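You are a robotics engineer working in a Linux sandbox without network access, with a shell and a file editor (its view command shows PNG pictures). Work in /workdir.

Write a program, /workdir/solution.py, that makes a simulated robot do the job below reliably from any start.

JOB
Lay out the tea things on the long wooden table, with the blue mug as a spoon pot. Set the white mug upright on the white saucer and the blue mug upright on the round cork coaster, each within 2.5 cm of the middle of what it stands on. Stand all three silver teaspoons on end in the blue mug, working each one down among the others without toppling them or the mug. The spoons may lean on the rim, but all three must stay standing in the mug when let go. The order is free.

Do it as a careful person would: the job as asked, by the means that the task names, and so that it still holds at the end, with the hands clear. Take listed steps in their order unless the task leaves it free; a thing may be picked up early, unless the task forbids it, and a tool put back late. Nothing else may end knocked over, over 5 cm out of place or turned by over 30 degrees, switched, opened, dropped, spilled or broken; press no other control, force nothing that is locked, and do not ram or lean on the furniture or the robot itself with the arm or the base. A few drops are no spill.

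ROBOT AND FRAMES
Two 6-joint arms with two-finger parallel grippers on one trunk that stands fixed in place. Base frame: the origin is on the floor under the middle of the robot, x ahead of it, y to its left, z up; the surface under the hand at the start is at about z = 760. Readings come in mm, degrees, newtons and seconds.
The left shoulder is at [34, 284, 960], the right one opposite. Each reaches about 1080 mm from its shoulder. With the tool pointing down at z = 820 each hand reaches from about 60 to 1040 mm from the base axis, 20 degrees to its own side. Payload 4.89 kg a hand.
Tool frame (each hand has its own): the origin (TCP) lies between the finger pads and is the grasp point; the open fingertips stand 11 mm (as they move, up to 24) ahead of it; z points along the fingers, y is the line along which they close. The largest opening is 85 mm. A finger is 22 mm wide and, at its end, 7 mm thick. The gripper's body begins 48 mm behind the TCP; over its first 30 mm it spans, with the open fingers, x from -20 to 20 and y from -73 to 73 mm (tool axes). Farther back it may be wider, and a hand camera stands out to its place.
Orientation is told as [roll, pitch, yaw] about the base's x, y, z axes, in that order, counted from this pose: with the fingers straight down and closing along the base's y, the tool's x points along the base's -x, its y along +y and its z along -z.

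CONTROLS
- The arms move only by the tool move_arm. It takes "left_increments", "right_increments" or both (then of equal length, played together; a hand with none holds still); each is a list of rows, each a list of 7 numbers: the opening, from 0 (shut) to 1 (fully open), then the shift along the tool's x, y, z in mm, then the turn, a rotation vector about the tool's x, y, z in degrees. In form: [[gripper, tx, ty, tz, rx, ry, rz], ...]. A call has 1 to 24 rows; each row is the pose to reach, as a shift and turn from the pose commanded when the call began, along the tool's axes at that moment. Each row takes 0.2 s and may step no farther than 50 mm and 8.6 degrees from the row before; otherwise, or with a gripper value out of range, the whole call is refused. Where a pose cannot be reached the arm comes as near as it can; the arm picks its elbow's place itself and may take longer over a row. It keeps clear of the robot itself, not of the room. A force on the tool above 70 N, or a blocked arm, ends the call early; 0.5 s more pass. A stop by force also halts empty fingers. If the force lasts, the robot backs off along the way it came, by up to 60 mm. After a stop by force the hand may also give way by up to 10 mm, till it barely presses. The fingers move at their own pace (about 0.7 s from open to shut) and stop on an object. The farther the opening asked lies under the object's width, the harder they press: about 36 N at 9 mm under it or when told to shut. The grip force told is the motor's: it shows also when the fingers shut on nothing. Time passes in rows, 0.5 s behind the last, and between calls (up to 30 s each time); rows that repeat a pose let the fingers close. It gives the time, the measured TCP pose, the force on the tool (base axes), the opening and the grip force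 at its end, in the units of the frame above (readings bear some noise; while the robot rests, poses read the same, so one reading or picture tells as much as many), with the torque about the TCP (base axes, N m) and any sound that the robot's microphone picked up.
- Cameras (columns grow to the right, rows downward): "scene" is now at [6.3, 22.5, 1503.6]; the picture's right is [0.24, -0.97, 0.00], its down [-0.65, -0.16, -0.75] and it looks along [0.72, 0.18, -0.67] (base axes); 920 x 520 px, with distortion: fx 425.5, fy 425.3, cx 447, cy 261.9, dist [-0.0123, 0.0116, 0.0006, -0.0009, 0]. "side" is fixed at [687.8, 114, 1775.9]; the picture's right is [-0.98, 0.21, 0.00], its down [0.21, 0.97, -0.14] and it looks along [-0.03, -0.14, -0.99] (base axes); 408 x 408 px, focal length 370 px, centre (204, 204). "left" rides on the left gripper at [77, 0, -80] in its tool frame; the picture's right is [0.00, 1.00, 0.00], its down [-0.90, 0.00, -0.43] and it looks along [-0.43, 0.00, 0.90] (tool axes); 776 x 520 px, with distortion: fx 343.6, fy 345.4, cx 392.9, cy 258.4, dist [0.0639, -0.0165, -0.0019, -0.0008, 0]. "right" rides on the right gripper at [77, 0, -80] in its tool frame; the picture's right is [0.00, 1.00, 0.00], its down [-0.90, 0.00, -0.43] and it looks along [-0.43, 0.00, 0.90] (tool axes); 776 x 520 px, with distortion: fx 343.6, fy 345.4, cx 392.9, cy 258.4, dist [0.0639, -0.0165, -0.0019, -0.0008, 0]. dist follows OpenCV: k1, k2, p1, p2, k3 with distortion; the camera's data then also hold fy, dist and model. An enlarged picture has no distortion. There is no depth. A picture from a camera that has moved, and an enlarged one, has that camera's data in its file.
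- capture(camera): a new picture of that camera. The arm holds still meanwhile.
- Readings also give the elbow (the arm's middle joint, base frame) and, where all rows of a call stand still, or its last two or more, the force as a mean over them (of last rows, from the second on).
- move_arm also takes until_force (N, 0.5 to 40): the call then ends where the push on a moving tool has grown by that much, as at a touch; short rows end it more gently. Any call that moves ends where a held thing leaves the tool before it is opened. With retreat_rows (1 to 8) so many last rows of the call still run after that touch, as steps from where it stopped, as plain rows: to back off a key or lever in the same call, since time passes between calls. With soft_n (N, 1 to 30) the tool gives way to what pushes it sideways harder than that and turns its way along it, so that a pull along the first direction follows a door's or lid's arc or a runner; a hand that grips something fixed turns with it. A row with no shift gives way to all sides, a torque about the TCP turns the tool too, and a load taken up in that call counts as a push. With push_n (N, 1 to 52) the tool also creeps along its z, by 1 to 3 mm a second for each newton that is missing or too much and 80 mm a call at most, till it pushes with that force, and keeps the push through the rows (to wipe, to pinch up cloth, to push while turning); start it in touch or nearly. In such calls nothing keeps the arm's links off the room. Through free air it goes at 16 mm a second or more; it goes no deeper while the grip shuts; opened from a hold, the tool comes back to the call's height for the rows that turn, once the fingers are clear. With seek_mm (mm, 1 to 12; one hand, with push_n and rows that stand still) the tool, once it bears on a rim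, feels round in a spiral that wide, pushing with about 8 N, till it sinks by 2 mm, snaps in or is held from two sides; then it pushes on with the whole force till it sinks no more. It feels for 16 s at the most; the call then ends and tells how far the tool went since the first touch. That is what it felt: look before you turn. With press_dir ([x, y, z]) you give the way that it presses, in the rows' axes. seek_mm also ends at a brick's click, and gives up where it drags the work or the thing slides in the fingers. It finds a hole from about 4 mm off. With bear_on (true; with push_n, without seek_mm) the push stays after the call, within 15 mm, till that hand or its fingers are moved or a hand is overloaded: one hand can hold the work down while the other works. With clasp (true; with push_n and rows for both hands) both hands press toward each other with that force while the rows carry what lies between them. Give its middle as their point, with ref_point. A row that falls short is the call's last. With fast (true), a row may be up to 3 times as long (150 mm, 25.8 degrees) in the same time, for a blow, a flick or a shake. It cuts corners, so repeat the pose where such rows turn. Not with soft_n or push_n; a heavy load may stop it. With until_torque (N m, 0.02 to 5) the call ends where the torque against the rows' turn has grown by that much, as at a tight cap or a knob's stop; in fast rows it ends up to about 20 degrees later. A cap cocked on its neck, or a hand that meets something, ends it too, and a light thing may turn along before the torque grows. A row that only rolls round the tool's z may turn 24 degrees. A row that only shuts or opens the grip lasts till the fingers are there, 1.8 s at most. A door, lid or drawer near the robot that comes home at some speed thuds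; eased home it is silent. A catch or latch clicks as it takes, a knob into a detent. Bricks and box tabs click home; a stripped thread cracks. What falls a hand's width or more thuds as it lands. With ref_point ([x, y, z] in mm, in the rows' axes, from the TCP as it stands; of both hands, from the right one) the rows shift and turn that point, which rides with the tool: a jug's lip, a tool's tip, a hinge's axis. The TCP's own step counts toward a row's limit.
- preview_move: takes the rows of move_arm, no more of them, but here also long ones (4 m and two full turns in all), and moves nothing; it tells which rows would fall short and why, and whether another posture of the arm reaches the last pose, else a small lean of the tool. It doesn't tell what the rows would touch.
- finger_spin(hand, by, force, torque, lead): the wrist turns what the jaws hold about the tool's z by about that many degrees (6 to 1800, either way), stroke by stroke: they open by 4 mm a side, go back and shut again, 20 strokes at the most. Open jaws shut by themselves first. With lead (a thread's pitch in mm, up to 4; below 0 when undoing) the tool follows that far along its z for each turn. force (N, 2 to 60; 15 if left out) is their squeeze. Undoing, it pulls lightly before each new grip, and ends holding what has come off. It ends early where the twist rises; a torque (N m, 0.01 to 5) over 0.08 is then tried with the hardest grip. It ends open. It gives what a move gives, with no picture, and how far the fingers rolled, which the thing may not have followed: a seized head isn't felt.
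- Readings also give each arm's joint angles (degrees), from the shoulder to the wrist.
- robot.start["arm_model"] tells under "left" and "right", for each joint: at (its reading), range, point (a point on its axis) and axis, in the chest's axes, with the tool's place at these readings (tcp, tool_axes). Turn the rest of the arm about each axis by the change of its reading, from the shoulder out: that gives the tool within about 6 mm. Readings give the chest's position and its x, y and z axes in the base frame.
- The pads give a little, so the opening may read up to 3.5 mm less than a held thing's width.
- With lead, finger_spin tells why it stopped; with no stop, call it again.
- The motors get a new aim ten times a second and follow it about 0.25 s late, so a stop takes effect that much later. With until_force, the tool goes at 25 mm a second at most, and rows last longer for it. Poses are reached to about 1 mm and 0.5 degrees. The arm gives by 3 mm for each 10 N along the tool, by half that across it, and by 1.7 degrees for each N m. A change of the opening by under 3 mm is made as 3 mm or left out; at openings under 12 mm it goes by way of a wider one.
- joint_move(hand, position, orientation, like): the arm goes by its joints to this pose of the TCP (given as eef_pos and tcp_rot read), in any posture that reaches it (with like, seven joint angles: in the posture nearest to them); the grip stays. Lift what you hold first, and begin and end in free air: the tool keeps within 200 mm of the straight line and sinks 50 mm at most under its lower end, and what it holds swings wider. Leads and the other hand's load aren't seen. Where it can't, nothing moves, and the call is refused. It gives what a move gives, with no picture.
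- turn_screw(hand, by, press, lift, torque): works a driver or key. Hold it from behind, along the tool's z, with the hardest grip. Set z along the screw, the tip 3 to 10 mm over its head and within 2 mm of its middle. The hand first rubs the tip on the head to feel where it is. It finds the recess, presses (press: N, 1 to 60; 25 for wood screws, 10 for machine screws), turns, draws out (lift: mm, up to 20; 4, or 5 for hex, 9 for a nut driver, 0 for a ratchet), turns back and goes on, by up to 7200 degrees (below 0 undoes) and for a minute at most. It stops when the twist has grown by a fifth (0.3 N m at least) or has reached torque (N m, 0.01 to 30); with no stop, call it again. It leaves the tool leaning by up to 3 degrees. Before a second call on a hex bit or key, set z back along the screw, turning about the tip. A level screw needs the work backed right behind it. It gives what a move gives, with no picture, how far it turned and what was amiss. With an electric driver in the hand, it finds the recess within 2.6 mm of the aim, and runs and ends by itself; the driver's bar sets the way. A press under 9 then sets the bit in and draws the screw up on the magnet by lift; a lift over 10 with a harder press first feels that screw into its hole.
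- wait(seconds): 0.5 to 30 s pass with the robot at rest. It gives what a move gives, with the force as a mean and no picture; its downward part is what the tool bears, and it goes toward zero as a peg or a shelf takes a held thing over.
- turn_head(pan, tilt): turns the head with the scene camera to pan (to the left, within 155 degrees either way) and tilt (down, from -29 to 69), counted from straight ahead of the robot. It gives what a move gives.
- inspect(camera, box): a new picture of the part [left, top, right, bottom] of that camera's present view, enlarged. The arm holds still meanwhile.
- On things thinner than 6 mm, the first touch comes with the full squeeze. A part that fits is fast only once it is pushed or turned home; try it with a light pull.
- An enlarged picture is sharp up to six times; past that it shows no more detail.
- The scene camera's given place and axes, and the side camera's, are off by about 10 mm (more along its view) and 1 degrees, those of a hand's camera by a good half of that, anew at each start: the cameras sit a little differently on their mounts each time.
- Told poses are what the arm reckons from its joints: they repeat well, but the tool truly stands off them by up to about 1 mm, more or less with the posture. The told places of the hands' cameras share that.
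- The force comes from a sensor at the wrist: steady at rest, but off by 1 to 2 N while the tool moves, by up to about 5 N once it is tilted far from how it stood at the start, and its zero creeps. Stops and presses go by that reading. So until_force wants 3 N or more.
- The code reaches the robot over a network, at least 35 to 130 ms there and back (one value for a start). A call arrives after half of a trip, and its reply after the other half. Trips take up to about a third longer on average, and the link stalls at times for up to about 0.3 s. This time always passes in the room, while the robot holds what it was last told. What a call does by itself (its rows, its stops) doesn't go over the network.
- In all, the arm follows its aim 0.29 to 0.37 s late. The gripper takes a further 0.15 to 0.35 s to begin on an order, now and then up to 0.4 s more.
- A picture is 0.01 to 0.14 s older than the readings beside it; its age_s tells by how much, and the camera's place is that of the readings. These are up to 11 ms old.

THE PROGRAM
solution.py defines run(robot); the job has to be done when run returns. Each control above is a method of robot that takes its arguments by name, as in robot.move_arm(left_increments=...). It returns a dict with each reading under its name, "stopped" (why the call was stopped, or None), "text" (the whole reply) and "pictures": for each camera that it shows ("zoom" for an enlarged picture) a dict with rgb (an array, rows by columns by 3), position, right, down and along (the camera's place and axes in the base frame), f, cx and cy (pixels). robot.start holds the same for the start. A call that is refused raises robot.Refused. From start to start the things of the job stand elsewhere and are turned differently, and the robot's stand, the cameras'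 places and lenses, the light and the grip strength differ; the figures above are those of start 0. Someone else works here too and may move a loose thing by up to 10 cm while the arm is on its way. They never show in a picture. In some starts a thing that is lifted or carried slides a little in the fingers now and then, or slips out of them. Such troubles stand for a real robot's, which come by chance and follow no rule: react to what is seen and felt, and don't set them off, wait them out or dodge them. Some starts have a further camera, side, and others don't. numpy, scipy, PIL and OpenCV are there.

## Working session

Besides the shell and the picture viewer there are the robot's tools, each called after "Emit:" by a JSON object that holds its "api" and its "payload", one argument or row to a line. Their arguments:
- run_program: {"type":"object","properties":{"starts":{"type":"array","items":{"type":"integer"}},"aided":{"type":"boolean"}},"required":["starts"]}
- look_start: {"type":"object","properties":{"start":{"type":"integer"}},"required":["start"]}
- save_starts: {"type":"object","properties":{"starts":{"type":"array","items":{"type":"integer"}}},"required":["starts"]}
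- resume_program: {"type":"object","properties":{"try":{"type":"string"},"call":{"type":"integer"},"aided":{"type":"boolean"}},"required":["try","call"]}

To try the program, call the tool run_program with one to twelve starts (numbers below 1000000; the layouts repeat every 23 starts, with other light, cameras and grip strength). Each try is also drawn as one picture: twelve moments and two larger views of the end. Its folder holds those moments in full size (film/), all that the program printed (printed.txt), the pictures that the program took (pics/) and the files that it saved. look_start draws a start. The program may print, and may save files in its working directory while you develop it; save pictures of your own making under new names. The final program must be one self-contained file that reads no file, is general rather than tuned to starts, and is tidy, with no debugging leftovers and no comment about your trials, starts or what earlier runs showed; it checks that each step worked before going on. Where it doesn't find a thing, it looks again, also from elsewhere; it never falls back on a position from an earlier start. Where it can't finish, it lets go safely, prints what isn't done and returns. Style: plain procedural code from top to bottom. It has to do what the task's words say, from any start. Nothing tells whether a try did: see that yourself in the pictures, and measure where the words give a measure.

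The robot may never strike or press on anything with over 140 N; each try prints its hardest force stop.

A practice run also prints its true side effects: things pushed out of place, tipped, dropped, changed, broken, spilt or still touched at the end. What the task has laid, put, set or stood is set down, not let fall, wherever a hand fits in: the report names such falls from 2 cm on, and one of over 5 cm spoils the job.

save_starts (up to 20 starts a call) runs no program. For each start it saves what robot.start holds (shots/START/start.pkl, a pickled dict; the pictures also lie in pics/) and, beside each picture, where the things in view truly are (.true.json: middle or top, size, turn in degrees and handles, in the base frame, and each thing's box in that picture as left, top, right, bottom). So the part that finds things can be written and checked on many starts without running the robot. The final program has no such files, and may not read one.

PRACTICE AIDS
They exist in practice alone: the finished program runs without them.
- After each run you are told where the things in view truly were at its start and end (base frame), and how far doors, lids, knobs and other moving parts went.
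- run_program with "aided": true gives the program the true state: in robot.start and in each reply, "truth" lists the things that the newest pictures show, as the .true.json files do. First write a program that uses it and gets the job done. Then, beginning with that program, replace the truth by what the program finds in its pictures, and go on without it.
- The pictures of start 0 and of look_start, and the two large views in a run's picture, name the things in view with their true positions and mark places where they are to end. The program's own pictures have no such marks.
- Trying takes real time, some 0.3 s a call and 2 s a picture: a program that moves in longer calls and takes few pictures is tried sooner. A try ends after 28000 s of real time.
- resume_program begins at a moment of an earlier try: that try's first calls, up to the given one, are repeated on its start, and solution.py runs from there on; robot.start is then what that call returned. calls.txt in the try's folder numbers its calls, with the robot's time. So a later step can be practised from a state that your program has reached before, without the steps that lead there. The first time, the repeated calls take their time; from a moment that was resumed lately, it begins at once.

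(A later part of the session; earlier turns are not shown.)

View /workdir/dev/m1.png

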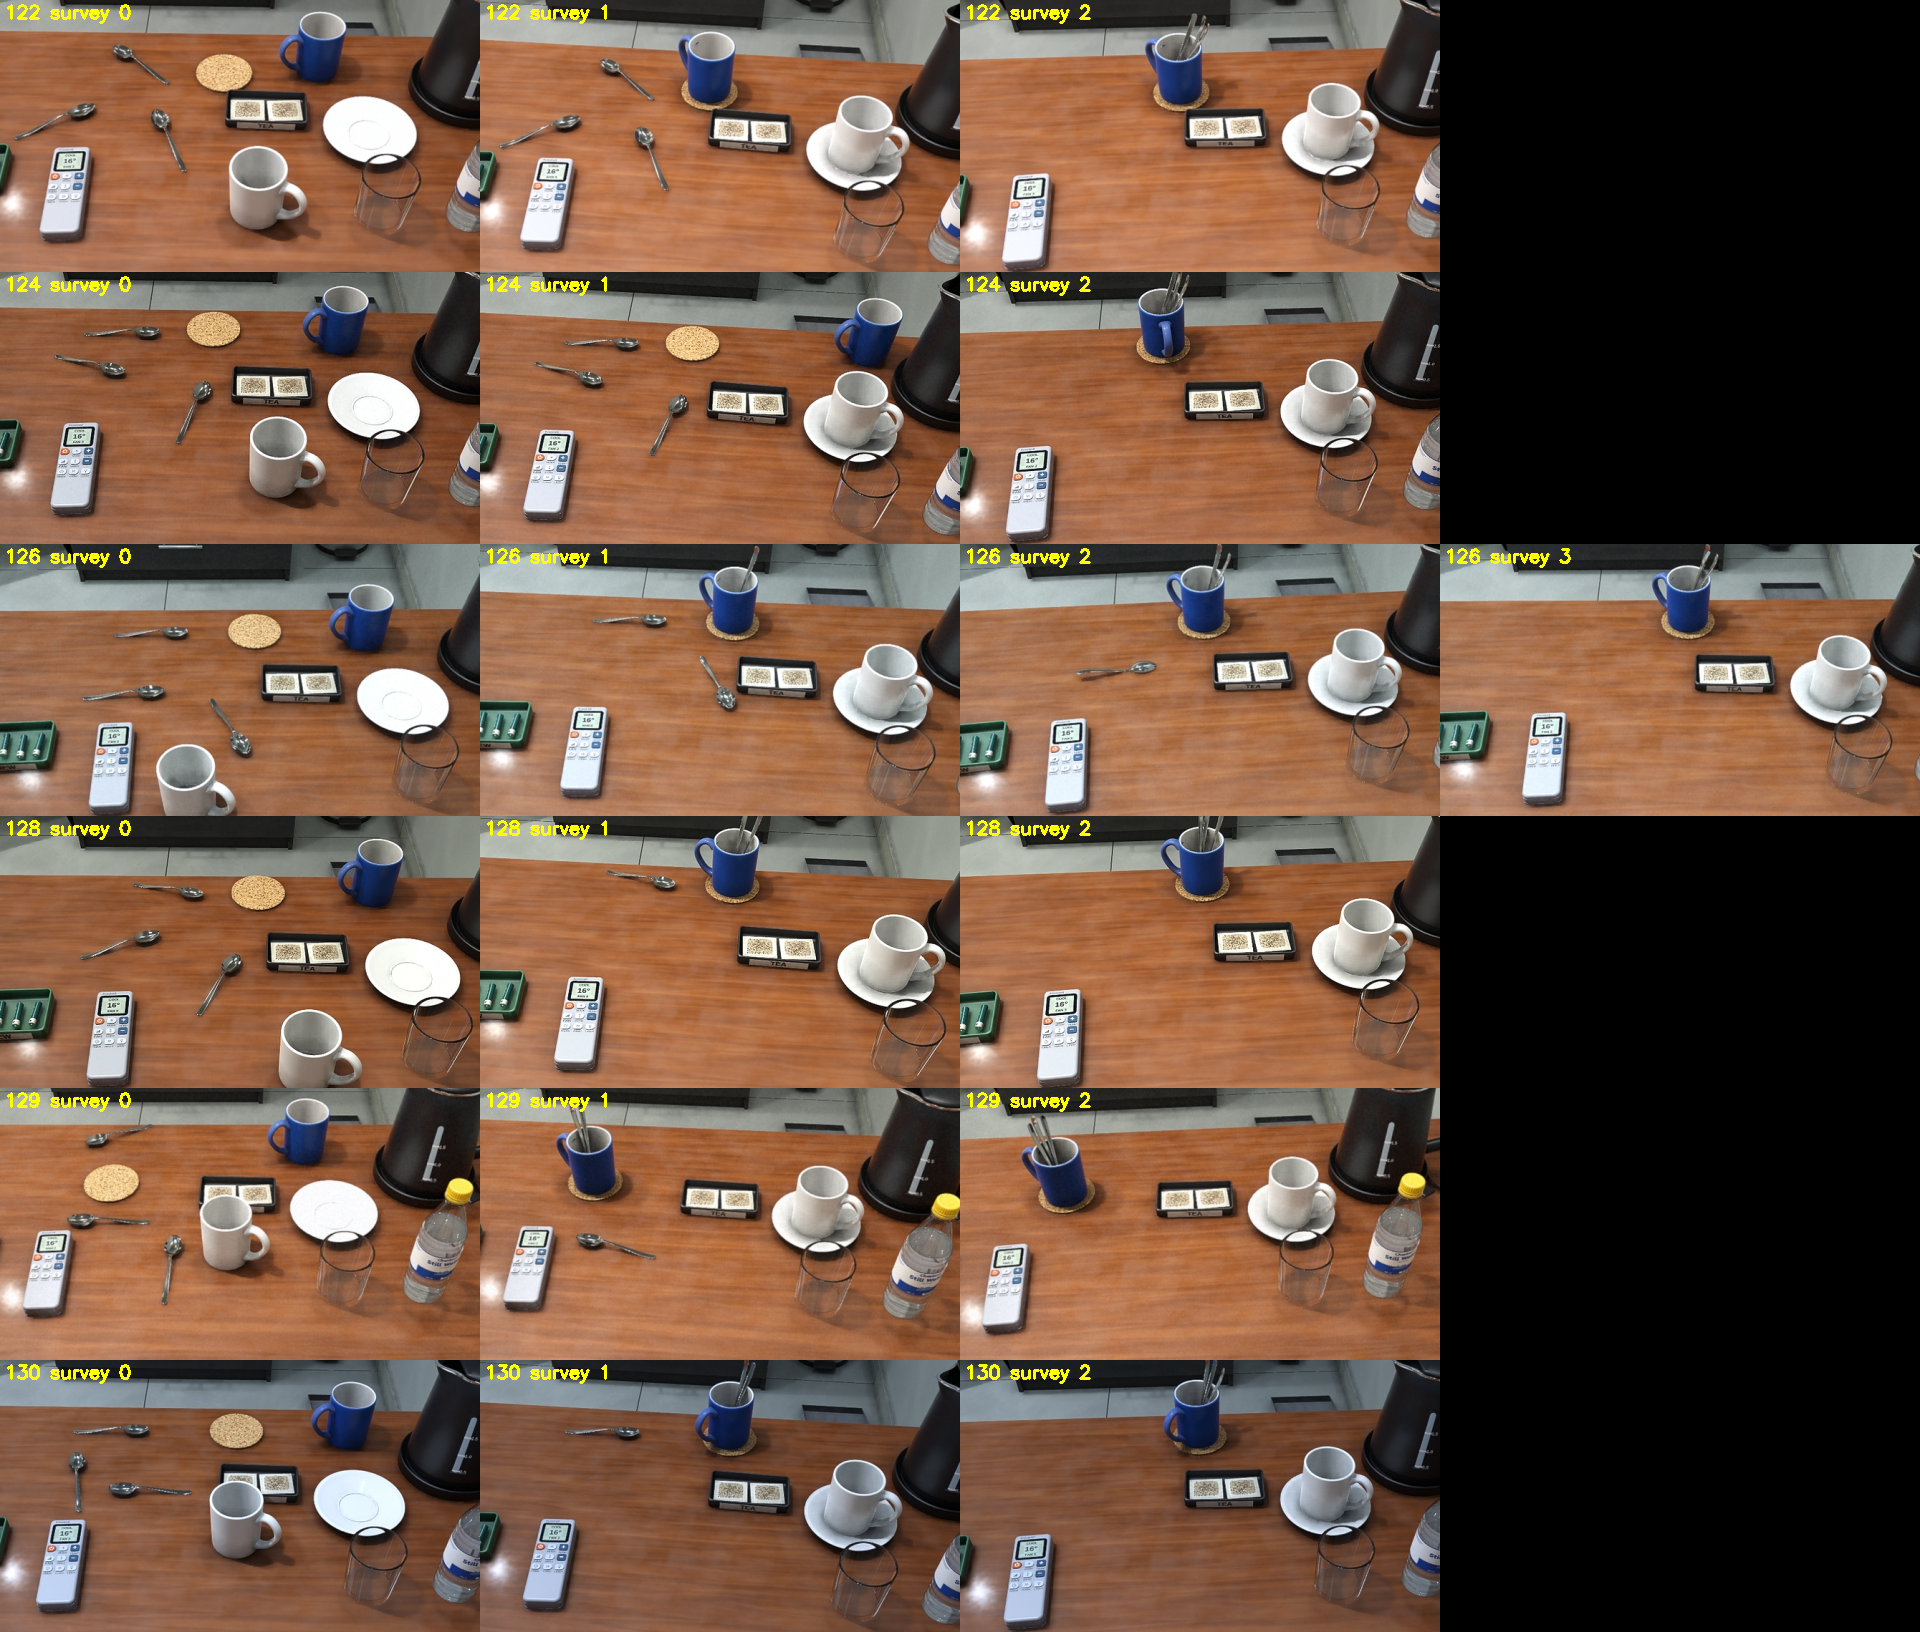

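Emit:
{"api": "run_program", "payload": {
  "starts": [132,133,134,135,136,137,138,139,140,141]
}}

```text
start 132: the program ran to its end; ended at 499 s after 229 calls; force stops 0; side effects: none; picture: runs/022_start132/film.png
truly, at the start (base frame, mm): mug middle [555.0, -48.0, 807.0], turned -120.0 degrees; saucer top [700.0, -215.0, 766.0], turned -90.0 degrees; mug middle [874.0, -207.0, 807.0], turned 110.0 degrees; coaster top [919.0, 1.0, 766.0], turned -9.0 degrees; teaspoon middle [890.0, 222.0, 767.0], turned -90.0 degrees; mug top [880.0, -224.0, 767.0], turned 110.0 degrees; teaspoon middle [638.0, 120.0, 767.0], turned -112.0 degrees; teaspoon middle [737.0, 173.0, 767.0], turned 74.0 degrees; lid middle [540.0, -340.0, 970.0], turned -80.0 degrees; grey remote plus key middle [590.0, 233.0, 783.0], slid to -0.0 (shut 0.0, open 1.0); grey remote minus key middle [570.0, 232.0, 783.0], slid to -0.0 (shut 0.0, open 1.0); grey remote light key middle [551.0, 231.0, 783.0], slid to -0.0 (shut 0.0, open 1.0); grey remote mode key middle [590.0, 251.0, 783.0], slid to -0.0 (shut 0.0, open 1.0); grey remote swing key middle [570.0, 250.0, 783.0], slid to -0.0 (shut 0.0, open 1.0); grey remote turbo key middle [551.0, 249.0, 783.0], slid to -0.0 (shut 0.0, open 1.0); water bottle middle [540.0, -340.0, 866.0], turned -80.0 degrees
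truly, at the end (base frame, mm): mug middle [707.0, -227.0, 814.0], turned -73.0 degrees; saucer top [700.0, -215.0, 766.0], turned -90.0 degrees; mug middle [947.0, 4.0, 813.0], turned 14.0 degrees; coaster top [919.0, 1.0, 766.0], turned -9.0 degrees; teaspoon middle [947.0, -7.0, 834.0], turned 126.0 degrees; mug top [930.0, 0.0, 773.0], turned 14.0 degrees; teaspoon middle [957.0, -9.0, 841.0], turned 155.0 degrees; teaspoon middle [938.0, -24.0, 838.0], turned 128.0 degrees; lid middle [540.0, -340.0, 970.0], turned -80.0 degrees; air conditioner switch rocker middle [350.0, -615.0, 1103.0], turned to 7.0 degrees (shut -7.0, open 7.0); water bottle middle [540.0, -340.0, 866.0], turned -80.0 degrees; room thermometer middle [306.0, 350.0, 802.0], turned -90.0 degrees; kettle base plug middle [580.0, -618.0, 930.0], turned 180.0 degrees
truly, parts that move: grey remote plus key slides from 0 (shut) to 1 (open) mm: -0 at the start, -0 to -0 on the way, -0 at the end; grey remote minus key slides from 0 (shut) to 1 (open) mm: -0 at the start, -0 to -0 on the way, -0 at the end; grey remote light key slides from 0 (shut) to 1 (open) mm: -0 at the start, -0 to -0 on the way, -0 at the end; grey remote mode key slides from 0 (shut) to 1 (open) mm: -0 at the start, -0 to -0 on the way, -0 at the end; grey remote swing key slides from 0 (shut) to 1 (open) mm: -0 at the start, -0 to -0 on the way, -0 at the end; grey remote turbo key slides from 0 (shut) to 1 (open) mm: -0 at the start, -0 to -0 on the way, -0 at the end; kettle lid turns from 0 (shut) to 82 (open) degrees: -0 at the start, -0 to -0 on the way, -0 at the end; kettle switch turns from 0 (shut) to 14 (open) degrees: 0 at the start, 0 to 0 on the way, 0 at the end
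The tea things are laid out.

start 133: the program ran to its end; ended at 457 s after 218 calls; force stops 0; side effects: none; picture: runs/022_start133/film.png
truly, at the start (base frame, mm): mug middle [509.0, 0.0, 807.0], turned -120.0 degrees; saucer top [700.0, -165.0, 766.0], turned -90.0 degrees; mug middle [874.0, -168.0, 807.0], turned 110.0 degrees; coaster top [695.0, 191.0, 766.0], turned -178.0 degrees; teaspoon middle [880.0, 329.0, 767.0], turned -86.0 degrees; mug top [880.0, -185.0, 767.0], turned 110.0 degrees; teaspoon middle [637.0, 17.0, 767.0], turned -56.0 degrees; teaspoon middle [685.0, 337.0, 767.0], turned 89.0 degrees; lid middle [540.0, -290.0, 970.0], turned -80.0 degrees; kettle lid middle [810.0, -346.0, 975.0], turned to -0.0 degrees (shut 0.0, open 82.0); water bottle middle [540.0, -290.0, 866.0], turned -80.0 degrees; grey remote plus key middle [590.0, 283.0, 783.0], slid to -0.0 (shut 0.0, open 1.0); grey remote mode key middle [590.0, 301.0, 783.0], slid to -0.0 (shut 0.0, open 1.0); grey remote minus key middle [570.0, 282.0, 783.0], slid to -0.0 (shut 0.0, open 1.0); grey remote swing key middle [570.0, 300.0, 783.0], slid to -0.0 (shut 0.0, open 1.0); grey remote power key middle [589.0, 318.0, 783.0], slid to -0.0 (shut 0.0, open 1.0)
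truly, at the end (base frame, mm): mug middle [695.0, -180.0, 814.0], turned -106.0 degrees; saucer top [700.0, -165.0, 766.0], turned -90.0 degrees; mug middle [682.0, 207.0, 813.0], turned 129.0 degrees; coaster top [695.0, 191.0, 766.0], turned -178.0 degrees; teaspoon middle [714.0, 183.0, 838.0], turned 178.0 degrees; mug top [693.0, 193.0, 773.0], turned 129.0 degrees; teaspoon middle [719.0, 207.0, 841.0], turned -153.0 degrees; teaspoon middle [701.0, 178.0, 834.0], turned 123.0 degrees; air conditioner switch rocker middle [350.0, -565.0, 1103.0], turned to 7.0 degrees (shut -7.0, open 7.0); lid middle [540.0, -290.0, 970.0], turned -80.0 degrees; water bottle middle [540.0, -290.0, 866.0], turned -80.0 degrees; kettle base plug middle [580.0, -568.0, 930.0], turned 180.0 degrees; room thermometer middle [306.0, 400.0, 802.0], turned -90.0 degrees; grey remote timer key middle [550.0, 316.0, 783.0], slid to -0.0 (shut 0.0, open 1.0); grey remote turbo key middle [551.0, 299.0, 783.0], slid to -0.0 (shut 0.0, open 1.0); grey remote light key middle [552.0, 281.0, 783.0], slid to -0.0 (shut 0.0, open 1.0)
truly, parts that move: kettle lid turns from 0 (shut) to 82 (open) degrees: -0 at the start, -0 to -0 on the way, -0 at the end; grey remote plus key slides from 0 (shut) to 1 (open) mm: -0 at the start, -0 to -0 on the way, -0 at the end; grey remote mode key slides from 0 (shut) to 1 (open) mm: -0 at the start, -0 to -0 on the way, -0 at the end; grey remote minus key slides from 0 (shut) to 1 (open) mm: -0 at the start, -0 to -0 on the way, -0 at the end; grey remote swing key slides from 0 (shut) to 1 (open) mm: -0 at the start, -0 to -0 on the way, -0 at the end; grey remote power key slides from 0 (shut) to 1 (open) mm: -0 at the start, -0 to -0 on the way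, -0 at the end; kettle switch turns from 0 (shut) to 14 (open) degrees: 0 at the start, 0 to 0 on the way, 0 at the end; grey remote timer key slides from 0 (shut) to 1 (open) mm: -0 at the start, -0 to -0 on the way, -0 at the end
The tea things are laid out.

start 134: the program ran to its end; ended at 516 s after 242 calls; force stops 0; side effects: none; picture: runs/022_start134/film.png
truly, at the start (base frame, mm): mug middle [554.0, -92.0, 807.0], turned -120.0 degrees; saucer top [700.0, -265.0, 766.0], turned -90.0 degrees; mug middle [870.0, -227.0, 807.0], turned 110.0 degrees; coaster top [911.0, -62.0, 766.0], turned 12.0 degrees; teaspoon middle [890.0, 172.0, 767.0], turned -90.0 degrees; mug top [876.0, -244.0, 767.0], turned 110.0 degrees; teaspoon middle [580.0, 10.0, 767.0], turned -4.0 degrees; teaspoon middle [757.0, 154.0, 767.0], turned 171.0 degrees; lid middle [540.0, -390.0, 970.0], turned -80.0 degrees; kettle lid middle [810.0, -446.0, 975.0], turned to -0.0 degrees (shut 0.0, open 82.0); water bottle middle [540.0, -390.0, 866.0], turned -80.0 degrees; kettle middle [810.0, -474.0, 874.0], turned -90.0 degrees; grey remote light key middle [551.0, 181.0, 783.0], slid to -0.0 (shut 0.0, open 1.0); grey remote minus key middle [570.0, 182.0, 783.0], slid to -0.0 (shut 0.0, open 1.0); grey remote turbo key middle [551.0, 199.0, 783.0], slid to -0.0 (shut 0.0, open 1.0); grey remote swing key middle [570.0, 200.0, 783.0], slid to -0.0 (shut 0.0, open 1.0)
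truly, at the end (base frame, mm): mug middle [693.0, -283.0, 814.0], turned -110.0 degrees; saucer top [700.0, -265.0, 766.0], turned -90.0 degrees; mug middle [908.0, -45.0, 813.0], turned 95.0 degrees; coaster top [911.0, -62.0, 766.0], turned 12.0 degrees; teaspoon middle [925.0, -73.0, 835.0], turned 146.0 degrees; mug top [910.0, -62.0, 773.0], turned 95.0 degrees; teaspoon middle [928.0, -86.0, 841.0], turned 128.0 degrees; teaspoon middle [934.0, -66.0, 838.0], turned 158.0 degrees; lid middle [540.0, -390.0, 970.0], turned -80.0 degrees; air conditioner switch rocker middle [350.0, -665.0, 1103.0], turned to 7.0 degrees (shut -7.0, open 7.0); water bottle middle [540.0, -390.0, 866.0], turned -80.0 degrees; room thermometer middle [306.0, 300.0, 802.0], turned -90.0 degrees; tumbler middle [540.0, -260.0, 806.0], turned -90.0 degrees; kettle base plug middle [580.0, -668.0, 930.0], turned 180.0 degrees
truly, parts that move: kettle lid turns from 0 (shut) to 82 (open) degrees: -0 at the start, -0 to -0 on the way, -0 at the end; grey remote light key slides from 0 (shut) to 1 (open) mm: -0 at the start, -0 to -0 on the way, -0 at the end; grey remote minus key slides from 0 (shut) to 1 (open) mm: -0 at the start, -0 to -0 on the way, -0 at the end; grey remote turbo key slides from 0 (shut) to 1 (open) mm: -0 at the start, -0 to -0 on the way, -0 at the end; grey remote swing key slides from 0 (shut) to 1 (open) mm: -0 at the start, -0 to -0 on the way, -0 at the end; kettle switch turns from 0 (shut) to 14 (open) degrees: 0 at the start, 0 to 0 on the way, 0 at the end; air conditioner switch rocker turns from -7 (shut) to 7 (open) degrees: 7 at the start, 7 to 7 on the way, 7 at the end; grey remote timer key slides from 0 (shut) to 1 (open) mm: -0 at the start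, -0 to -0 on the way, -0 at the end
The tea things are laid out.

start 135: the program ran to its end; ended at 432 s after 206 calls; force stops 0; side effects: none; picture: runs/022_start135/film.png
truly, at the start (base frame, mm): mug middle [468.0, 30.0, 807.0], turned -120.0 degrees; saucer top [700.0, -165.0, 766.0], turned -90.0 degrees; mug middle [911.0, -115.0, 807.0], turned 110.0 degrees; coaster top [928.0, 51.0, 766.0], turned 1.0 degrees; teaspoon middle [825.0, 273.0, 767.0], turned 53.0 degrees; mug top [917.0, -132.0, 767.0], turned 110.0 degrees; teaspoon middle [632.0, 167.0, 767.0], turned -24.0 degrees; teaspoon middle [733.0, 351.0, 767.0], turned -94.0 degrees; lid middle [540.0, -290.0, 970.0], turned -80.0 degrees; grey remote mode key middle [590.0, 301.0, 783.0], slid to -0.0 (shut 0.0, open 1.0); grey remote plus key middle [590.0, 283.0, 783.0], slid to -0.0 (shut 0.0, open 1.0); grey remote power key middle [589.0, 318.0, 783.0], slid to -0.0 (shut 0.0, open 1.0); grey remote swing key middle [570.0, 300.0, 783.0], slid to -0.0 (shut 0.0, open 1.0); grey remote minus key middle [570.0, 282.0, 783.0], slid to -0.0 (shut 0.0, open 1.0); grey remote fan key middle [569.0, 317.0, 783.0], slid to -0.0 (shut 0.0, open 1.0); grey remote turbo key middle [551.0, 299.0, 783.0], slid to -0.0 (shut 0.0, open 1.0)
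truly, at the end (base frame, mm): mug middle [696.0, -180.0, 814.0], turned -106.0 degrees; saucer top [700.0, -165.0, 766.0], turned -90.0 degrees; mug middle [937.0, 64.0, 813.0], turned 44.0 degrees; coaster top [928.0, 51.0, 766.0], turned 1.0 degrees; teaspoon middle [929.0, 43.0, 831.0], turned 102.0 degrees; mug top [925.0, 52.0, 773.0], turned 44.0 degrees; teaspoon middle [945.0, 32.0, 841.0], turned 136.0 degrees; teaspoon middle [948.0, 48.0, 838.0], turned 168.0 degrees; air conditioner switch rocker middle [350.0, -565.0, 1103.0], turned to 7.0 degrees (shut -7.0, open 7.0); lid middle [540.0, -290.0, 970.0], turned -80.0 degrees; water bottle middle [540.0, -290.0, 866.0], turned -80.0 degrees; kettle base plug middle [580.0, -568.0, 930.0], turned 180.0 degrees; room thermometer middle [306.0, 400.0, 802.0], turned -90.0 degrees
truly, parts that move: grey remote mode key slides from 0 (shut) to 1 (open) mm: -0 at the start, -0 to -0 on the way, -0 at the end; grey remote plus key slides from 0 (shut) to 1 (open) mm: -0 at the start, -0 to -0 on the way, -0 at the end; grey remote power key slides from 0 (shut) to 1 (open) mm: -0 at the start, -0 to -0 on the way, -0 at the end; grey remote swing key slides from 0 (shut) to 1 (open) mm: -0 at the start, -0 to -0 on the way, -0 at the end; grey remote minus key slides from 0 (shut) to 1 (open) mm: -0 at the start, -0 to -0 on the way, -0 at the end; grey remote fan key slides from 0 (shut) to 1 (open) mm: -0 at the start, -0 to -0 on the way, -0 at the end; grey remote turbo key slides from 0 (shut) to 1 (open) mm: -0 at the start, -0 to -0 on the way, -0 at the end; kettle lid turns from 0 (shut) to 82 (open) degrees: -0 at the start, -0 to -0 on the way, -0 at the end
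The tea things are laid out.

start 136: the program ran to its end; ended at 440 s after 205 calls; force stops 0; side effects: none; picture: runs/022_start136/film.png
truly, at the start (base frame, mm): mug middle [499.0, -45.0, 807.0], turned -120.0 degrees; saucer top [700.0, -215.0, 766.0], turned -90.0 degrees; mug middle [870.0, -160.0, 807.0], turned 110.0 degrees; coaster top [896.0, 25.0, 766.0], turned -39.0 degrees; teaspoon middle [890.0, 222.0, 767.0], turned -90.0 degrees; mug top [876.0, -177.0, 767.0], turned 110.0 degrees; teaspoon middle [600.0, 23.0, 767.0], turned 84.0 degrees; teaspoon middle [762.0, 240.0, 767.0], turned -154.0 degrees; lid middle [540.0, -340.0, 970.0], turned -80.0 degrees; water bottle middle [540.0, -340.0, 866.0], turned -80.0 degrees; grey remote fan key middle [569.0, 267.0, 783.0], slid to -0.0 (shut 0.0, open 1.0); grey remote timer key middle [550.0, 266.0, 783.0], slid to -0.0 (shut 0.0, open 1.0); grey remote swing key middle [570.0, 250.0, 783.0], slid to -0.0 (shut 0.0, open 1.0); grey remote power key middle [589.0, 268.0, 783.0], slid to -0.0 (shut 0.0, open 1.0); grey remote turbo key middle [551.0, 249.0, 783.0], slid to -0.0 (shut 0.0, open 1.0); grey remote mode key middle [590.0, 251.0, 783.0], slid to -0.0 (shut 0.0, open 1.0)
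truly, at the end (base frame, mm): mug middle [696.0, -230.0, 814.0], turned -104.0 degrees; saucer top [700.0, -215.0, 766.0], turned -90.0 degrees; mug middle [904.0, 39.0, 813.0], turned 54.0 degrees; coaster top [896.0, 25.0, 766.0], turned -39.0 degrees; teaspoon middle [893.0, 5.0, 836.0], turned 97.0 degrees; mug top [894.0, 25.0, 773.0], turned 54.0 degrees; teaspoon middle [916.0, 7.0, 840.0], turned 140.0 degrees; teaspoon middle [899.0, 1.0, 838.0], turned 119.0 degrees; lid middle [540.0, -340.0, 970.0], turned -80.0 degrees; water bottle middle [540.0, -340.0, 866.0], turned -80.0 degrees; room thermometer middle [306.0, 350.0, 802.0], turned -90.0 degrees; kettle base plug middle [580.0, -618.0, 930.0], turned 180.0 degrees
truly, parts that move: grey remote fan key slides from 0 (shut) to 1 (open) mm: -0 at the start, -0 to -0 on the way, -0 at the end; grey remote timer key slides from 0 (shut) to 1 (open) mm: -0 at the start, -0 to -0 on the way, -0 at the end; grey remote swing key slides from 0 (shut) to 1 (open) mm: -0 at the start, -0 to -0 on the way, -0 at the end; grey remote power key slides from 0 (shut) to 1 (open) mm: -0 at the start, -0 to -0 on the way, -0 at the end; grey remote turbo key slides from 0 (shut) to 1 (open) mm: -0 at the start, -0 to -0 on the way, -0 at the end; grey remote mode key slides from 0 (shut) to 1 (open) mm: -0 at the start, -0 to -0 on the way, -0 at the end; kettle lid turns from 0 (shut) to 82 (open) degrees: -0 at the start, -0 to -0 on the way, -0 at the end; kettle switch turns from 0 (shut) to 14 (open) degrees: 0 at the start, 0 to 0 on the way, 0 at the end
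The tea things are laid out.

start 137: the program ran to its end; ended at 859 s after 399 calls; force stops 0; side effects: none; picture: runs/022_start137/film.png
truly, at the start (base frame, mm): mug middle [572.0, -55.0, 807.0], turned -120.0 degrees; saucer top [750.0, -215.0, 766.0], turned -90.0 degrees; mug middle [918.0, -210.0, 807.0], turned 110.0 degrees; coaster top [950.0, 38.0, 766.0], turned -20.0 degrees; teaspoon middle [940.0, 222.0, 767.0], turned -90.0 degrees; mug top [924.0, -227.0, 767.0], turned 110.0 degrees; teaspoon middle [630.0, 60.0, 767.0], turned -4.0 degrees; teaspoon middle [794.0, 244.0, 767.0], turned -178.0 degrees; lid middle [590.0, -340.0, 970.0], turned -80.0 degrees; water bottle middle [590.0, -340.0, 866.0], turned -80.0 degrees; tumbler middle [590.0, -210.0, 806.0], turned -90.0 degrees; grey remote mode key middle [640.0, 251.0, 783.0], slid to -0.0 (shut 0.0, open 1.0); grey remote plus key middle [640.0, 233.0, 783.0], slid to -0.0 (shut 0.0, open 1.0); grey remote power key middle [639.0, 268.0, 783.0], slid to -0.0 (shut 0.0, open 1.0); grey remote swing key middle [620.0, 250.0, 783.0], slid to -0.0 (shut 0.0, open 1.0); grey remote minus key middle [620.0, 232.0, 783.0], slid to -0.0 (shut 0.0, open 1.0)
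truly, at the end (base frame, mm): mug middle [745.0, -231.0, 814.0], turned -106.0 degrees; saucer top [750.0, -215.0, 766.0], turned -90.0 degrees; mug middle [940.0, 20.0, 813.0], turned -128.0 degrees; coaster top [950.0, 38.0, 766.0], turned -20.0 degrees; teaspoon middle [967.0, 25.0, 835.0], turned 151.0 degrees; mug top [951.0, 34.0, 773.0], turned -128.0 degrees; teaspoon middle [971.0, 11.0, 841.0], turned 138.0 degrees; teaspoon middle [975.0, 33.0, 838.0], turned 173.0 degrees; air conditioner switch rocker middle [400.0, -615.0, 1103.0], turned to 7.0 degrees (shut -7.0, open 7.0); lid middle [590.0, -340.0, 970.0], turned -80.0 degrees; water bottle middle [590.0, -340.0, 866.0], turned -80.0 degrees; room thermometer middle [356.0, 350.0, 802.0], turned -90.0 degrees; kettle base plug middle [630.0, -618.0, 930.0], turned 180.0 degrees
truly, parts that move: grey remote mode key slides from 0 (shut) to 1 (open) mm: -0 at the start, -0 to -0 on the way, -0 at the end; grey remote plus key slides from 0 (shut) to 1 (open) mm: -0 at the start, -0 to -0 on the way, -0 at the end; grey remote power key slides from 0 (shut) to 1 (open) mm: -0 at the start, -0 to -0 on the way, -0 at the end; grey remote swing key slides from 0 (shut) to 1 (open) mm: -0 at the start, -0 to -0 on the way, -0 at the end; grey remote minus key slides from 0 (shut) to 1 (open) mm: -0 at the start, -0 to -0 on the way, -0 at the end; kettle lid turns from 0 (shut) to 82 (open) degrees: -0 at the start, -0 to -0 on the way, -0 at the end; kettle switch turns from 0 (shut) to 14 (open) degrees: 0 at the start, 0 to 0 on the way, 0 at the end; air conditioner switch rocker turns from -7 (shut) to 7 (open) degrees: 7 at the start, 7 to 7 on the way, 7 at the end
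The tea things are laid out.

start 138: the program ran to its end; ended at 447 s after 204 calls; force stops 0; side effects: none; picture: runs/022_start138/film.png
truly, at the start (base frame, mm): mug middle [547.0, -42.0, 807.0], turned -120.0 degrees; saucer top [700.0, -215.0, 766.0], turned -90.0 degrees; mug middle [870.0, -160.0, 807.0], turned 110.0 degrees; coaster top [907.0, -6.0, 766.0], turned -70.0 degrees; teaspoon middle [890.0, 222.0, 767.0], turned -90.0 degrees; mug top [876.0, -177.0, 767.0], turned 110.0 degrees; teaspoon middle [580.0, 60.0, 767.0], turned -4.0 degrees; teaspoon middle [763.0, 305.0, 767.0], turned -155.0 degrees; lid middle [540.0, -340.0, 970.0], turned -80.0 degrees; water bottle middle [540.0, -340.0, 866.0], turned -80.0 degrees; grey remote fan key middle [569.0, 267.0, 783.0], slid to -0.0 (shut 0.0, open 1.0); grey remote power key middle [589.0, 268.0, 783.0], slid to -0.0 (shut 0.0, open 1.0); grey remote swing key middle [570.0, 250.0, 783.0], slid to -0.0 (shut 0.0, open 1.0); grey remote mode key middle [590.0, 251.0, 783.0], slid to -0.0 (shut 0.0, open 1.0); grey remote timer key middle [550.0, 266.0, 783.0], slid to -0.0 (shut 0.0, open 1.0); grey remote turbo key middle [551.0, 249.0, 783.0], slid to -0.0 (shut 0.0, open 1.0)
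truly, at the end (base frame, mm): mug middle [692.0, -230.0, 814.0], turned -117.0 degrees; saucer top [700.0, -215.0, 766.0], turned -90.0 degrees; mug middle [916.0, 8.0, 813.0], turned 56.0 degrees; coaster top [907.0, -6.0, 766.0], turned -70.0 degrees; teaspoon middle [909.0, -29.0, 837.0], turned 136.0 degrees; mug top [906.0, -6.0, 773.0], turned 56.0 degrees; teaspoon middle [925.0, -28.0, 841.0], turned 132.0 degrees; teaspoon middle [930.0, -9.0, 838.0], turned 165.0 degrees; lid middle [540.0, -340.0, 970.0], turned -80.0 degrees; air conditioner switch rocker middle [350.0, -615.0, 1103.0], turned to 7.0 degrees (shut -7.0, open 7.0); water bottle middle [540.0, -340.0, 866.0], turned -80.0 degrees; room thermometer middle [306.0, 350.0, 802.0], turned -90.0 degrees; kettle base plug middle [580.0, -618.0, 930.0], turned 180.0 degrees
truly, parts that move: grey remote fan key slides from 0 (shut) to 1 (open) mm: -0 at the start, -0 to -0 on the way, -0 at the end; grey remote power key slides from 0 (shut) to 1 (open) mm: -0 at the start, -0 to -0 on the way, -0 at the end; grey remote swing key slides from 0 (shut) to 1 (open) mm: -0 at the start, -0 to -0 on the way, -0 at the end; grey remote mode key slides from 0 (shut) to 1 (open) mm: -0 at the start, -0 to -0 on the way, -0 at the end; grey remote timer key slides from 0 (shut) to 1 (open) mm: -0 at the start, -0 to -0 on the way, -0 at the end; grey remote turbo key slides from 0 (shut) to 1 (open) mm: -0 at the start, -0 to -0 on the way, -0 at the end; kettle lid turns from 0 (shut) to 82 (open) degrees: -0 at the start, -0 to -0 on the way, -0 at the end; kettle switch turns from 0 (shut) to 14 (open) degrees: 0 at the start, 0 to 0 on the way, 0 at the end
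The tea things are laid out.

start 139: the program ran to its end; ended at 427 s after 203 calls; force stops 0; side effects: none; picture: runs/022_start139/film.png
truly, at the start (base frame, mm): mug middle [505.0, -104.0, 807.0], turned -120.0 degrees; saucer top [700.0, -265.0, 766.0], turned -90.0 degrees; mug middle [891.0, -264.0, 807.0], turned 110.0 degrees; coaster top [883.0, -52.0, 766.0], turned 20.0 degrees; teaspoon middle [881.0, 101.0, 767.0], turned -6.0 degrees; mug top [897.0, -281.0, 767.0], turned 110.0 degrees; teaspoon middle [662.0, -1.0, 767.0], turned -81.0 degrees; teaspoon middle [741.0, 239.0, 767.0], turned -92.0 degrees; lid middle [540.0, -390.0, 970.0], turned -80.0 degrees; grey remote power key middle [589.0, 218.0, 783.0], slid to -0.0 (shut 0.0, open 1.0); grey remote mode key middle [590.0, 201.0, 783.0], slid to -0.0 (shut 0.0, open 1.0); grey remote plus key middle [590.0, 183.0, 783.0], slid to -0.0 (shut 0.0, open 1.0); grey remote fan key middle [569.0, 217.0, 783.0], slid to -0.0 (shut 0.0, open 1.0); grey remote swing key middle [570.0, 200.0, 783.0], slid to -0.0 (shut 0.0, open 1.0); grey remote minus key middle [570.0, 182.0, 783.0], slid to -0.0 (shut 0.0, open 1.0); grey remote timer key middle [550.0, 216.0, 783.0], slid to -0.0 (shut 0.0, open 1.0)
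truly, at the end (base frame, mm): mug middle [698.0, -283.0, 814.0], turned -107.0 degrees; saucer top [700.0, -265.0, 766.0], turned -90.0 degrees; mug middle [899.0, -46.0, 813.0], turned 25.0 degrees; coaster top [883.0, -52.0, 766.0], turned 20.0 degrees; teaspoon middle [891.0, -72.0, 836.0], turned 99.0 degrees; mug top [883.0, -54.0, 773.0], turned 25.0 degrees; teaspoon middle [882.0, -78.0, 839.0], turned 97.0 degrees; teaspoon middle [901.0, -76.0, 841.0], turned 131.0 degrees; lid middle [540.0, -390.0, 970.0], turned -80.0 degrees; water bottle middle [540.0, -390.0, 866.0], turned -80.0 degrees; room thermometer middle [306.0, 300.0, 802.0], turned -90.0 degrees; tumbler middle [540.0, -260.0, 806.0], turned -90.0 degrees; kettle base plug middle [580.0, -668.0, 930.0], turned 180.0 degrees
truly, parts that move: grey remote power key slides from 0 (shut) to 1 (open) mm: -0 at the start, -0 to -0 on the way, -0 at the end; grey remote mode key slides from 0 (shut) to 1 (open) mm: -0 at the start, -0 to -0 on the way, -0 at the end; grey remote plus key slides from 0 (shut) to 1 (open) mm: -0 at the start, -0 to -0 on the way, -0 at the end; grey remote fan key slides from 0 (shut) to 1 (open) mm: -0 at the start, -0 to -0 on the way, -0 at the end; grey remote swing key slides from 0 (shut) to 1 (open) mm: -0 at the start, -0 to -0 on the way, -0 at the end; grey remote minus key slides from 0 (shut) to 1 (open) mm: -0 at the start, -0 to -0 on the way, -0 at the end; grey remote timer key slides from 0 (shut) to 1 (open) mm: -0 at the start, -0 to -0 on the way, -0 at the end; kettle lid turns from 0 (shut) to 82 (open) degrees: -0 at the start, -0 to -0 on the way, -0 at the end
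The tea things are laid out.

start 140: the program ran to its end; ended at 427 s after 207 calls; force stops 0; side effects: none; picture: runs/022_start140/film.png
truly, at the start (base frame, mm): mug middle [534.0, -72.0, 807.0], turned -120.0 degrees; saucer top [700.0, -215.0, 766.0], turned -90.0 degrees; mug middle [889.0, -217.0, 807.0], turned 110.0 degrees; coaster top [920.0, -8.0, 766.0], turned 113.0 degrees; teaspoon middle [890.0, 222.0, 767.0], turned -90.0 degrees; mug top [895.0, -234.0, 767.0], turned 110.0 degrees; teaspoon middle [659.0, 98.0, 767.0], turned -170.0 degrees; teaspoon middle [804.0, 241.0, 767.0], turned -111.0 degrees; lid middle [540.0, -340.0, 970.0], turned -80.0 degrees; water bottle middle [540.0, -340.0, 866.0], turned -80.0 degrees; tumbler middle [540.0, -210.0, 806.0], turned -90.0 degrees; saucer middle [700.0, -215.0, 770.0], turned -90.0 degrees; kettle lid middle [810.0, -396.0, 975.0], turned to -0.0 degrees (shut 0.0, open 82.0); grey remote swing key middle [570.0, 250.0, 783.0], slid to -0.0 (shut 0.0, open 1.0); grey remote turbo key middle [551.0, 249.0, 783.0], slid to -0.0 (shut 0.0, open 1.0); grey remote minus key middle [570.0, 232.0, 783.0], slid to -0.0 (shut 0.0, open 1.0)
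truly, at the end (base frame, mm): mug middle [697.0, -230.0, 814.0], turned -104.0 degrees; saucer top [700.0, -215.0, 766.0], turned -90.0 degrees; mug middle [935.0, -3.0, 813.0], turned 21.0 degrees; coaster top [920.0, -8.0, 766.0], turned 113.0 degrees; teaspoon middle [933.0, -23.0, 835.0], turned 168.0 degrees; mug top [918.0, -9.0, 773.0], turned 21.0 degrees; teaspoon middle [938.0, -30.0, 841.0], turned 124.0 degrees; teaspoon middle [942.0, -12.0, 838.0], turned 166.0 degrees; lid middle [540.0, -340.0, 970.0], turned -80.0 degrees; air conditioner switch rocker middle [350.0, -615.0, 1103.0], turned to 7.0 degrees (shut -7.0, open 7.0); water bottle middle [540.0, -340.0, 866.0], turned -80.0 degrees; room thermometer middle [306.0, 350.0, 802.0], turned -90.0 degrees; kettle base plug middle [580.0, -618.0, 930.0], turned 180.0 degrees
truly, parts that move: kettle lid turns from 0 (shut) to 82 (open) degrees: -0 at the start, -0 to -0 on the way, -0 at the end; grey remote swing key slides from 0 (shut) to 1 (open) mm: -0 at the start, -0 to -0 on the way, -0 at the end; grey remote turbo key slides from 0 (shut) to 1 (open) mm: -0 at the start, -0 to -0 on the way, -0 at the end; grey remote minus key slides from 0 (shut) to 1 (open) mm: -0 at the start, -0 to -0 on the way, -0 at the end; kettle switch turns from 0 (shut) to 14 (open) degrees: 0 at the start, 0 to 0 on the way, 0 at the end; air conditioner switch rocker turns from -7 (shut) to 7 (open) degrees: 7 at the start, 7 to 7 on the way, 7 at the end; grey remote light key slides from 0 (shut) to 1 (open) mm: -0 at the start, -0 to -0 on the way, -0 at the end; grey remote timer key slides from 0 (shut) to 1 (open) mm: -0 at the start, -0 to -0 on the way, -0 at the end
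The tea things are laid out.

start 141: the program ran to its end; ended at 434 s after 204 calls; force stops 0; side effects: none; picture: runs/022_start141/film.png
truly, at the start (base frame, mm): mug middle [512.0, -23.0, 807.0], turned -120.0 degrees; saucer top [700.0, -165.0, 766.0], turned -90.0 degrees; mug middle [871.0, -137.0, 807.0], turned 110.0 degrees; coaster top [864.0, 48.0, 766.0], turned 9.0 degrees; teaspoon middle [890.0, 272.0, 767.0], turned -90.0 degrees; mug top [877.0, -154.0, 767.0], turned 110.0 degrees; teaspoon middle [656.0, 167.0, 767.0], turned 15.0 degrees; teaspoon middle [782.0, 294.0, 767.0], turned -177.0 degrees; lid middle [540.0, -290.0, 970.0], turned -80.0 degrees; water bottle middle [540.0, -290.0, 866.0], turned -80.0 degrees; tumbler middle [540.0, -160.0, 806.0], turned -90.0 degrees; saucer middle [700.0, -165.0, 770.0], turned -90.0 degrees; kettle lid middle [810.0, -346.0, 975.0], turned to -0.0 degrees (shut 0.0, open 82.0); grey remote light key middle [552.0, 281.0, 783.0], slid to -0.0 (shut 0.0, open 1.0); grey remote minus key middle [570.0, 282.0, 783.0], slid to -0.0 (shut 0.0, open 1.0); grey remote turbo key middle [551.0, 299.0, 783.0], slid to -0.0 (shut 0.0, open 1.0)
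truly, at the end (base frame, mm): mug middle [696.0, -182.0, 814.0], turned -110.0 degrees; saucer top [700.0, -165.0, 766.0], turned -90.0 degrees; mug middle [871.0, 63.0, 813.0], turned 57.0 degrees; coaster top [864.0, 48.0, 766.0], turned 9.0 degrees; teaspoon middle [859.0, 28.0, 836.0], turned 92.0 degrees; mug top [861.0, 48.0, 773.0], turned 57.0 degrees; teaspoon middle [880.0, 25.0, 841.0], turned 133.0 degrees; teaspoon middle [870.0, 26.0, 838.0], turned 110.0 degrees; air conditioner switch rocker middle [350.0, -565.0, 1103.0], turned to 7.0 degrees (shut -7.0, open 7.0); lid middle [540.0, -290.0, 970.0], turned -80.0 degrees; water bottle middle [540.0, -290.0, 866.0], turned -80.0 degrees; kettle base plug middle [580.0, -568.0, 930.0], turned 180.0 degrees; room thermometer middle [306.0, 400.0, 802.0], turned -90.0 degrees; grey remote timer key middle [550.0, 316.0, 783.0], slid to -0.0 (shut 0.0, open 1.0); grey remote turbo key middle [551.0, 299.0, 783.0], slid to -0.0 (shut 0.0, open 1.0); grey remote light key middle [552.0, 281.0, 783.0], slid to -0.0 (shut 0.0, open 1.0)
truly, parts that move: kettle lid turns from 0 (shut) to 82 (open) degrees: -0 at the start, -0 to -0 on the way, -0 at the end; grey remote light key slides from 0 (shut) to 1 (open) mm: -0 at the start, -0 to -0 on the way, -0 at the end; grey remote minus key slides from 0 (shut) to 1 (open) mm: -0 at the start, -0 to -0 on the way, -0 at the end; grey remote turbo key slides from 0 (shut) to 1 (open) mm: -0 at the start, -0 to -0 on the way, -0 at the end; kettle switch turns from 0 (shut) to 14 (open) degrees: 0 at the start, 0 to 0 on the way, 0 at the end; grey remote timer key slides from 0 (shut) to 1 (open) mm: -0 at the start, -0 to -0 on the way, -0 at the end;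 air conditioner switch rocker turns from -7 (shut) to 7 (open) degrees: 7 at the start, 7 to 7 on the way, 7 at the end; grey remote plus key slides from 0 (shut) to 1 (open) mm: -0 at the start, -0 to -0 on the way, -0 at the end
The tea things are laid out.
```

```bash
cd /workdir && md5sum solution.py dev/final_v1.py && for s in 132 133 134 135 136 137 138 139 140 141; do echo "$s turn_head=$(grep -c turn_head runs/022_start$s/calls.txt) calls=$(wc -l < runs/022_start$s/calls.txt)"; done; ls runs/022_start132; for s in 132 134 137; do echo "== $s"; cat runs/022_start$s/printed.txt | head -20; grep -n turn_head runs/022_start$s/calls.txt; done
```

```text
3595159ee09e960f60371b52c5d9ed75  solution.py
3595159ee09e960f60371b52c5d9ed75  dev/final_v1.py
132 turn_head=3 calls=229
133 turn_head=2 calls=218
134 turn_head=3 calls=242
135 turn_head=2 calls=206
136 turn_head=2 calls=205
137 turn_head=6 calls=399
138 turn_head=2 calls=204
139 turn_head=2 calls=203
140 turn_head=2 calls=207
141 turn_head=2 calls=204
calls.txt
film
film.png
pics
printed.txt
solution.py
== 132
The tea things are laid out.
5:5 8.8 s turn_head
74:74 153.3 s turn_head
192:192 413.4 s turn_head
== 134
The tea things are laid out.
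5:5 8.1 s turn_head
44:44 105.4 s turn_head
205:205 429.6 s turn_head
== 137
The tea things are laid out.
5:5 8.7 s turn_head
120:120 243.2 s turn_head
170:170 360.4 s turn_head
219:219 473.6 s turn_head
265:265 577.3 s turn_head
362:362 777.5 s turn_head
```

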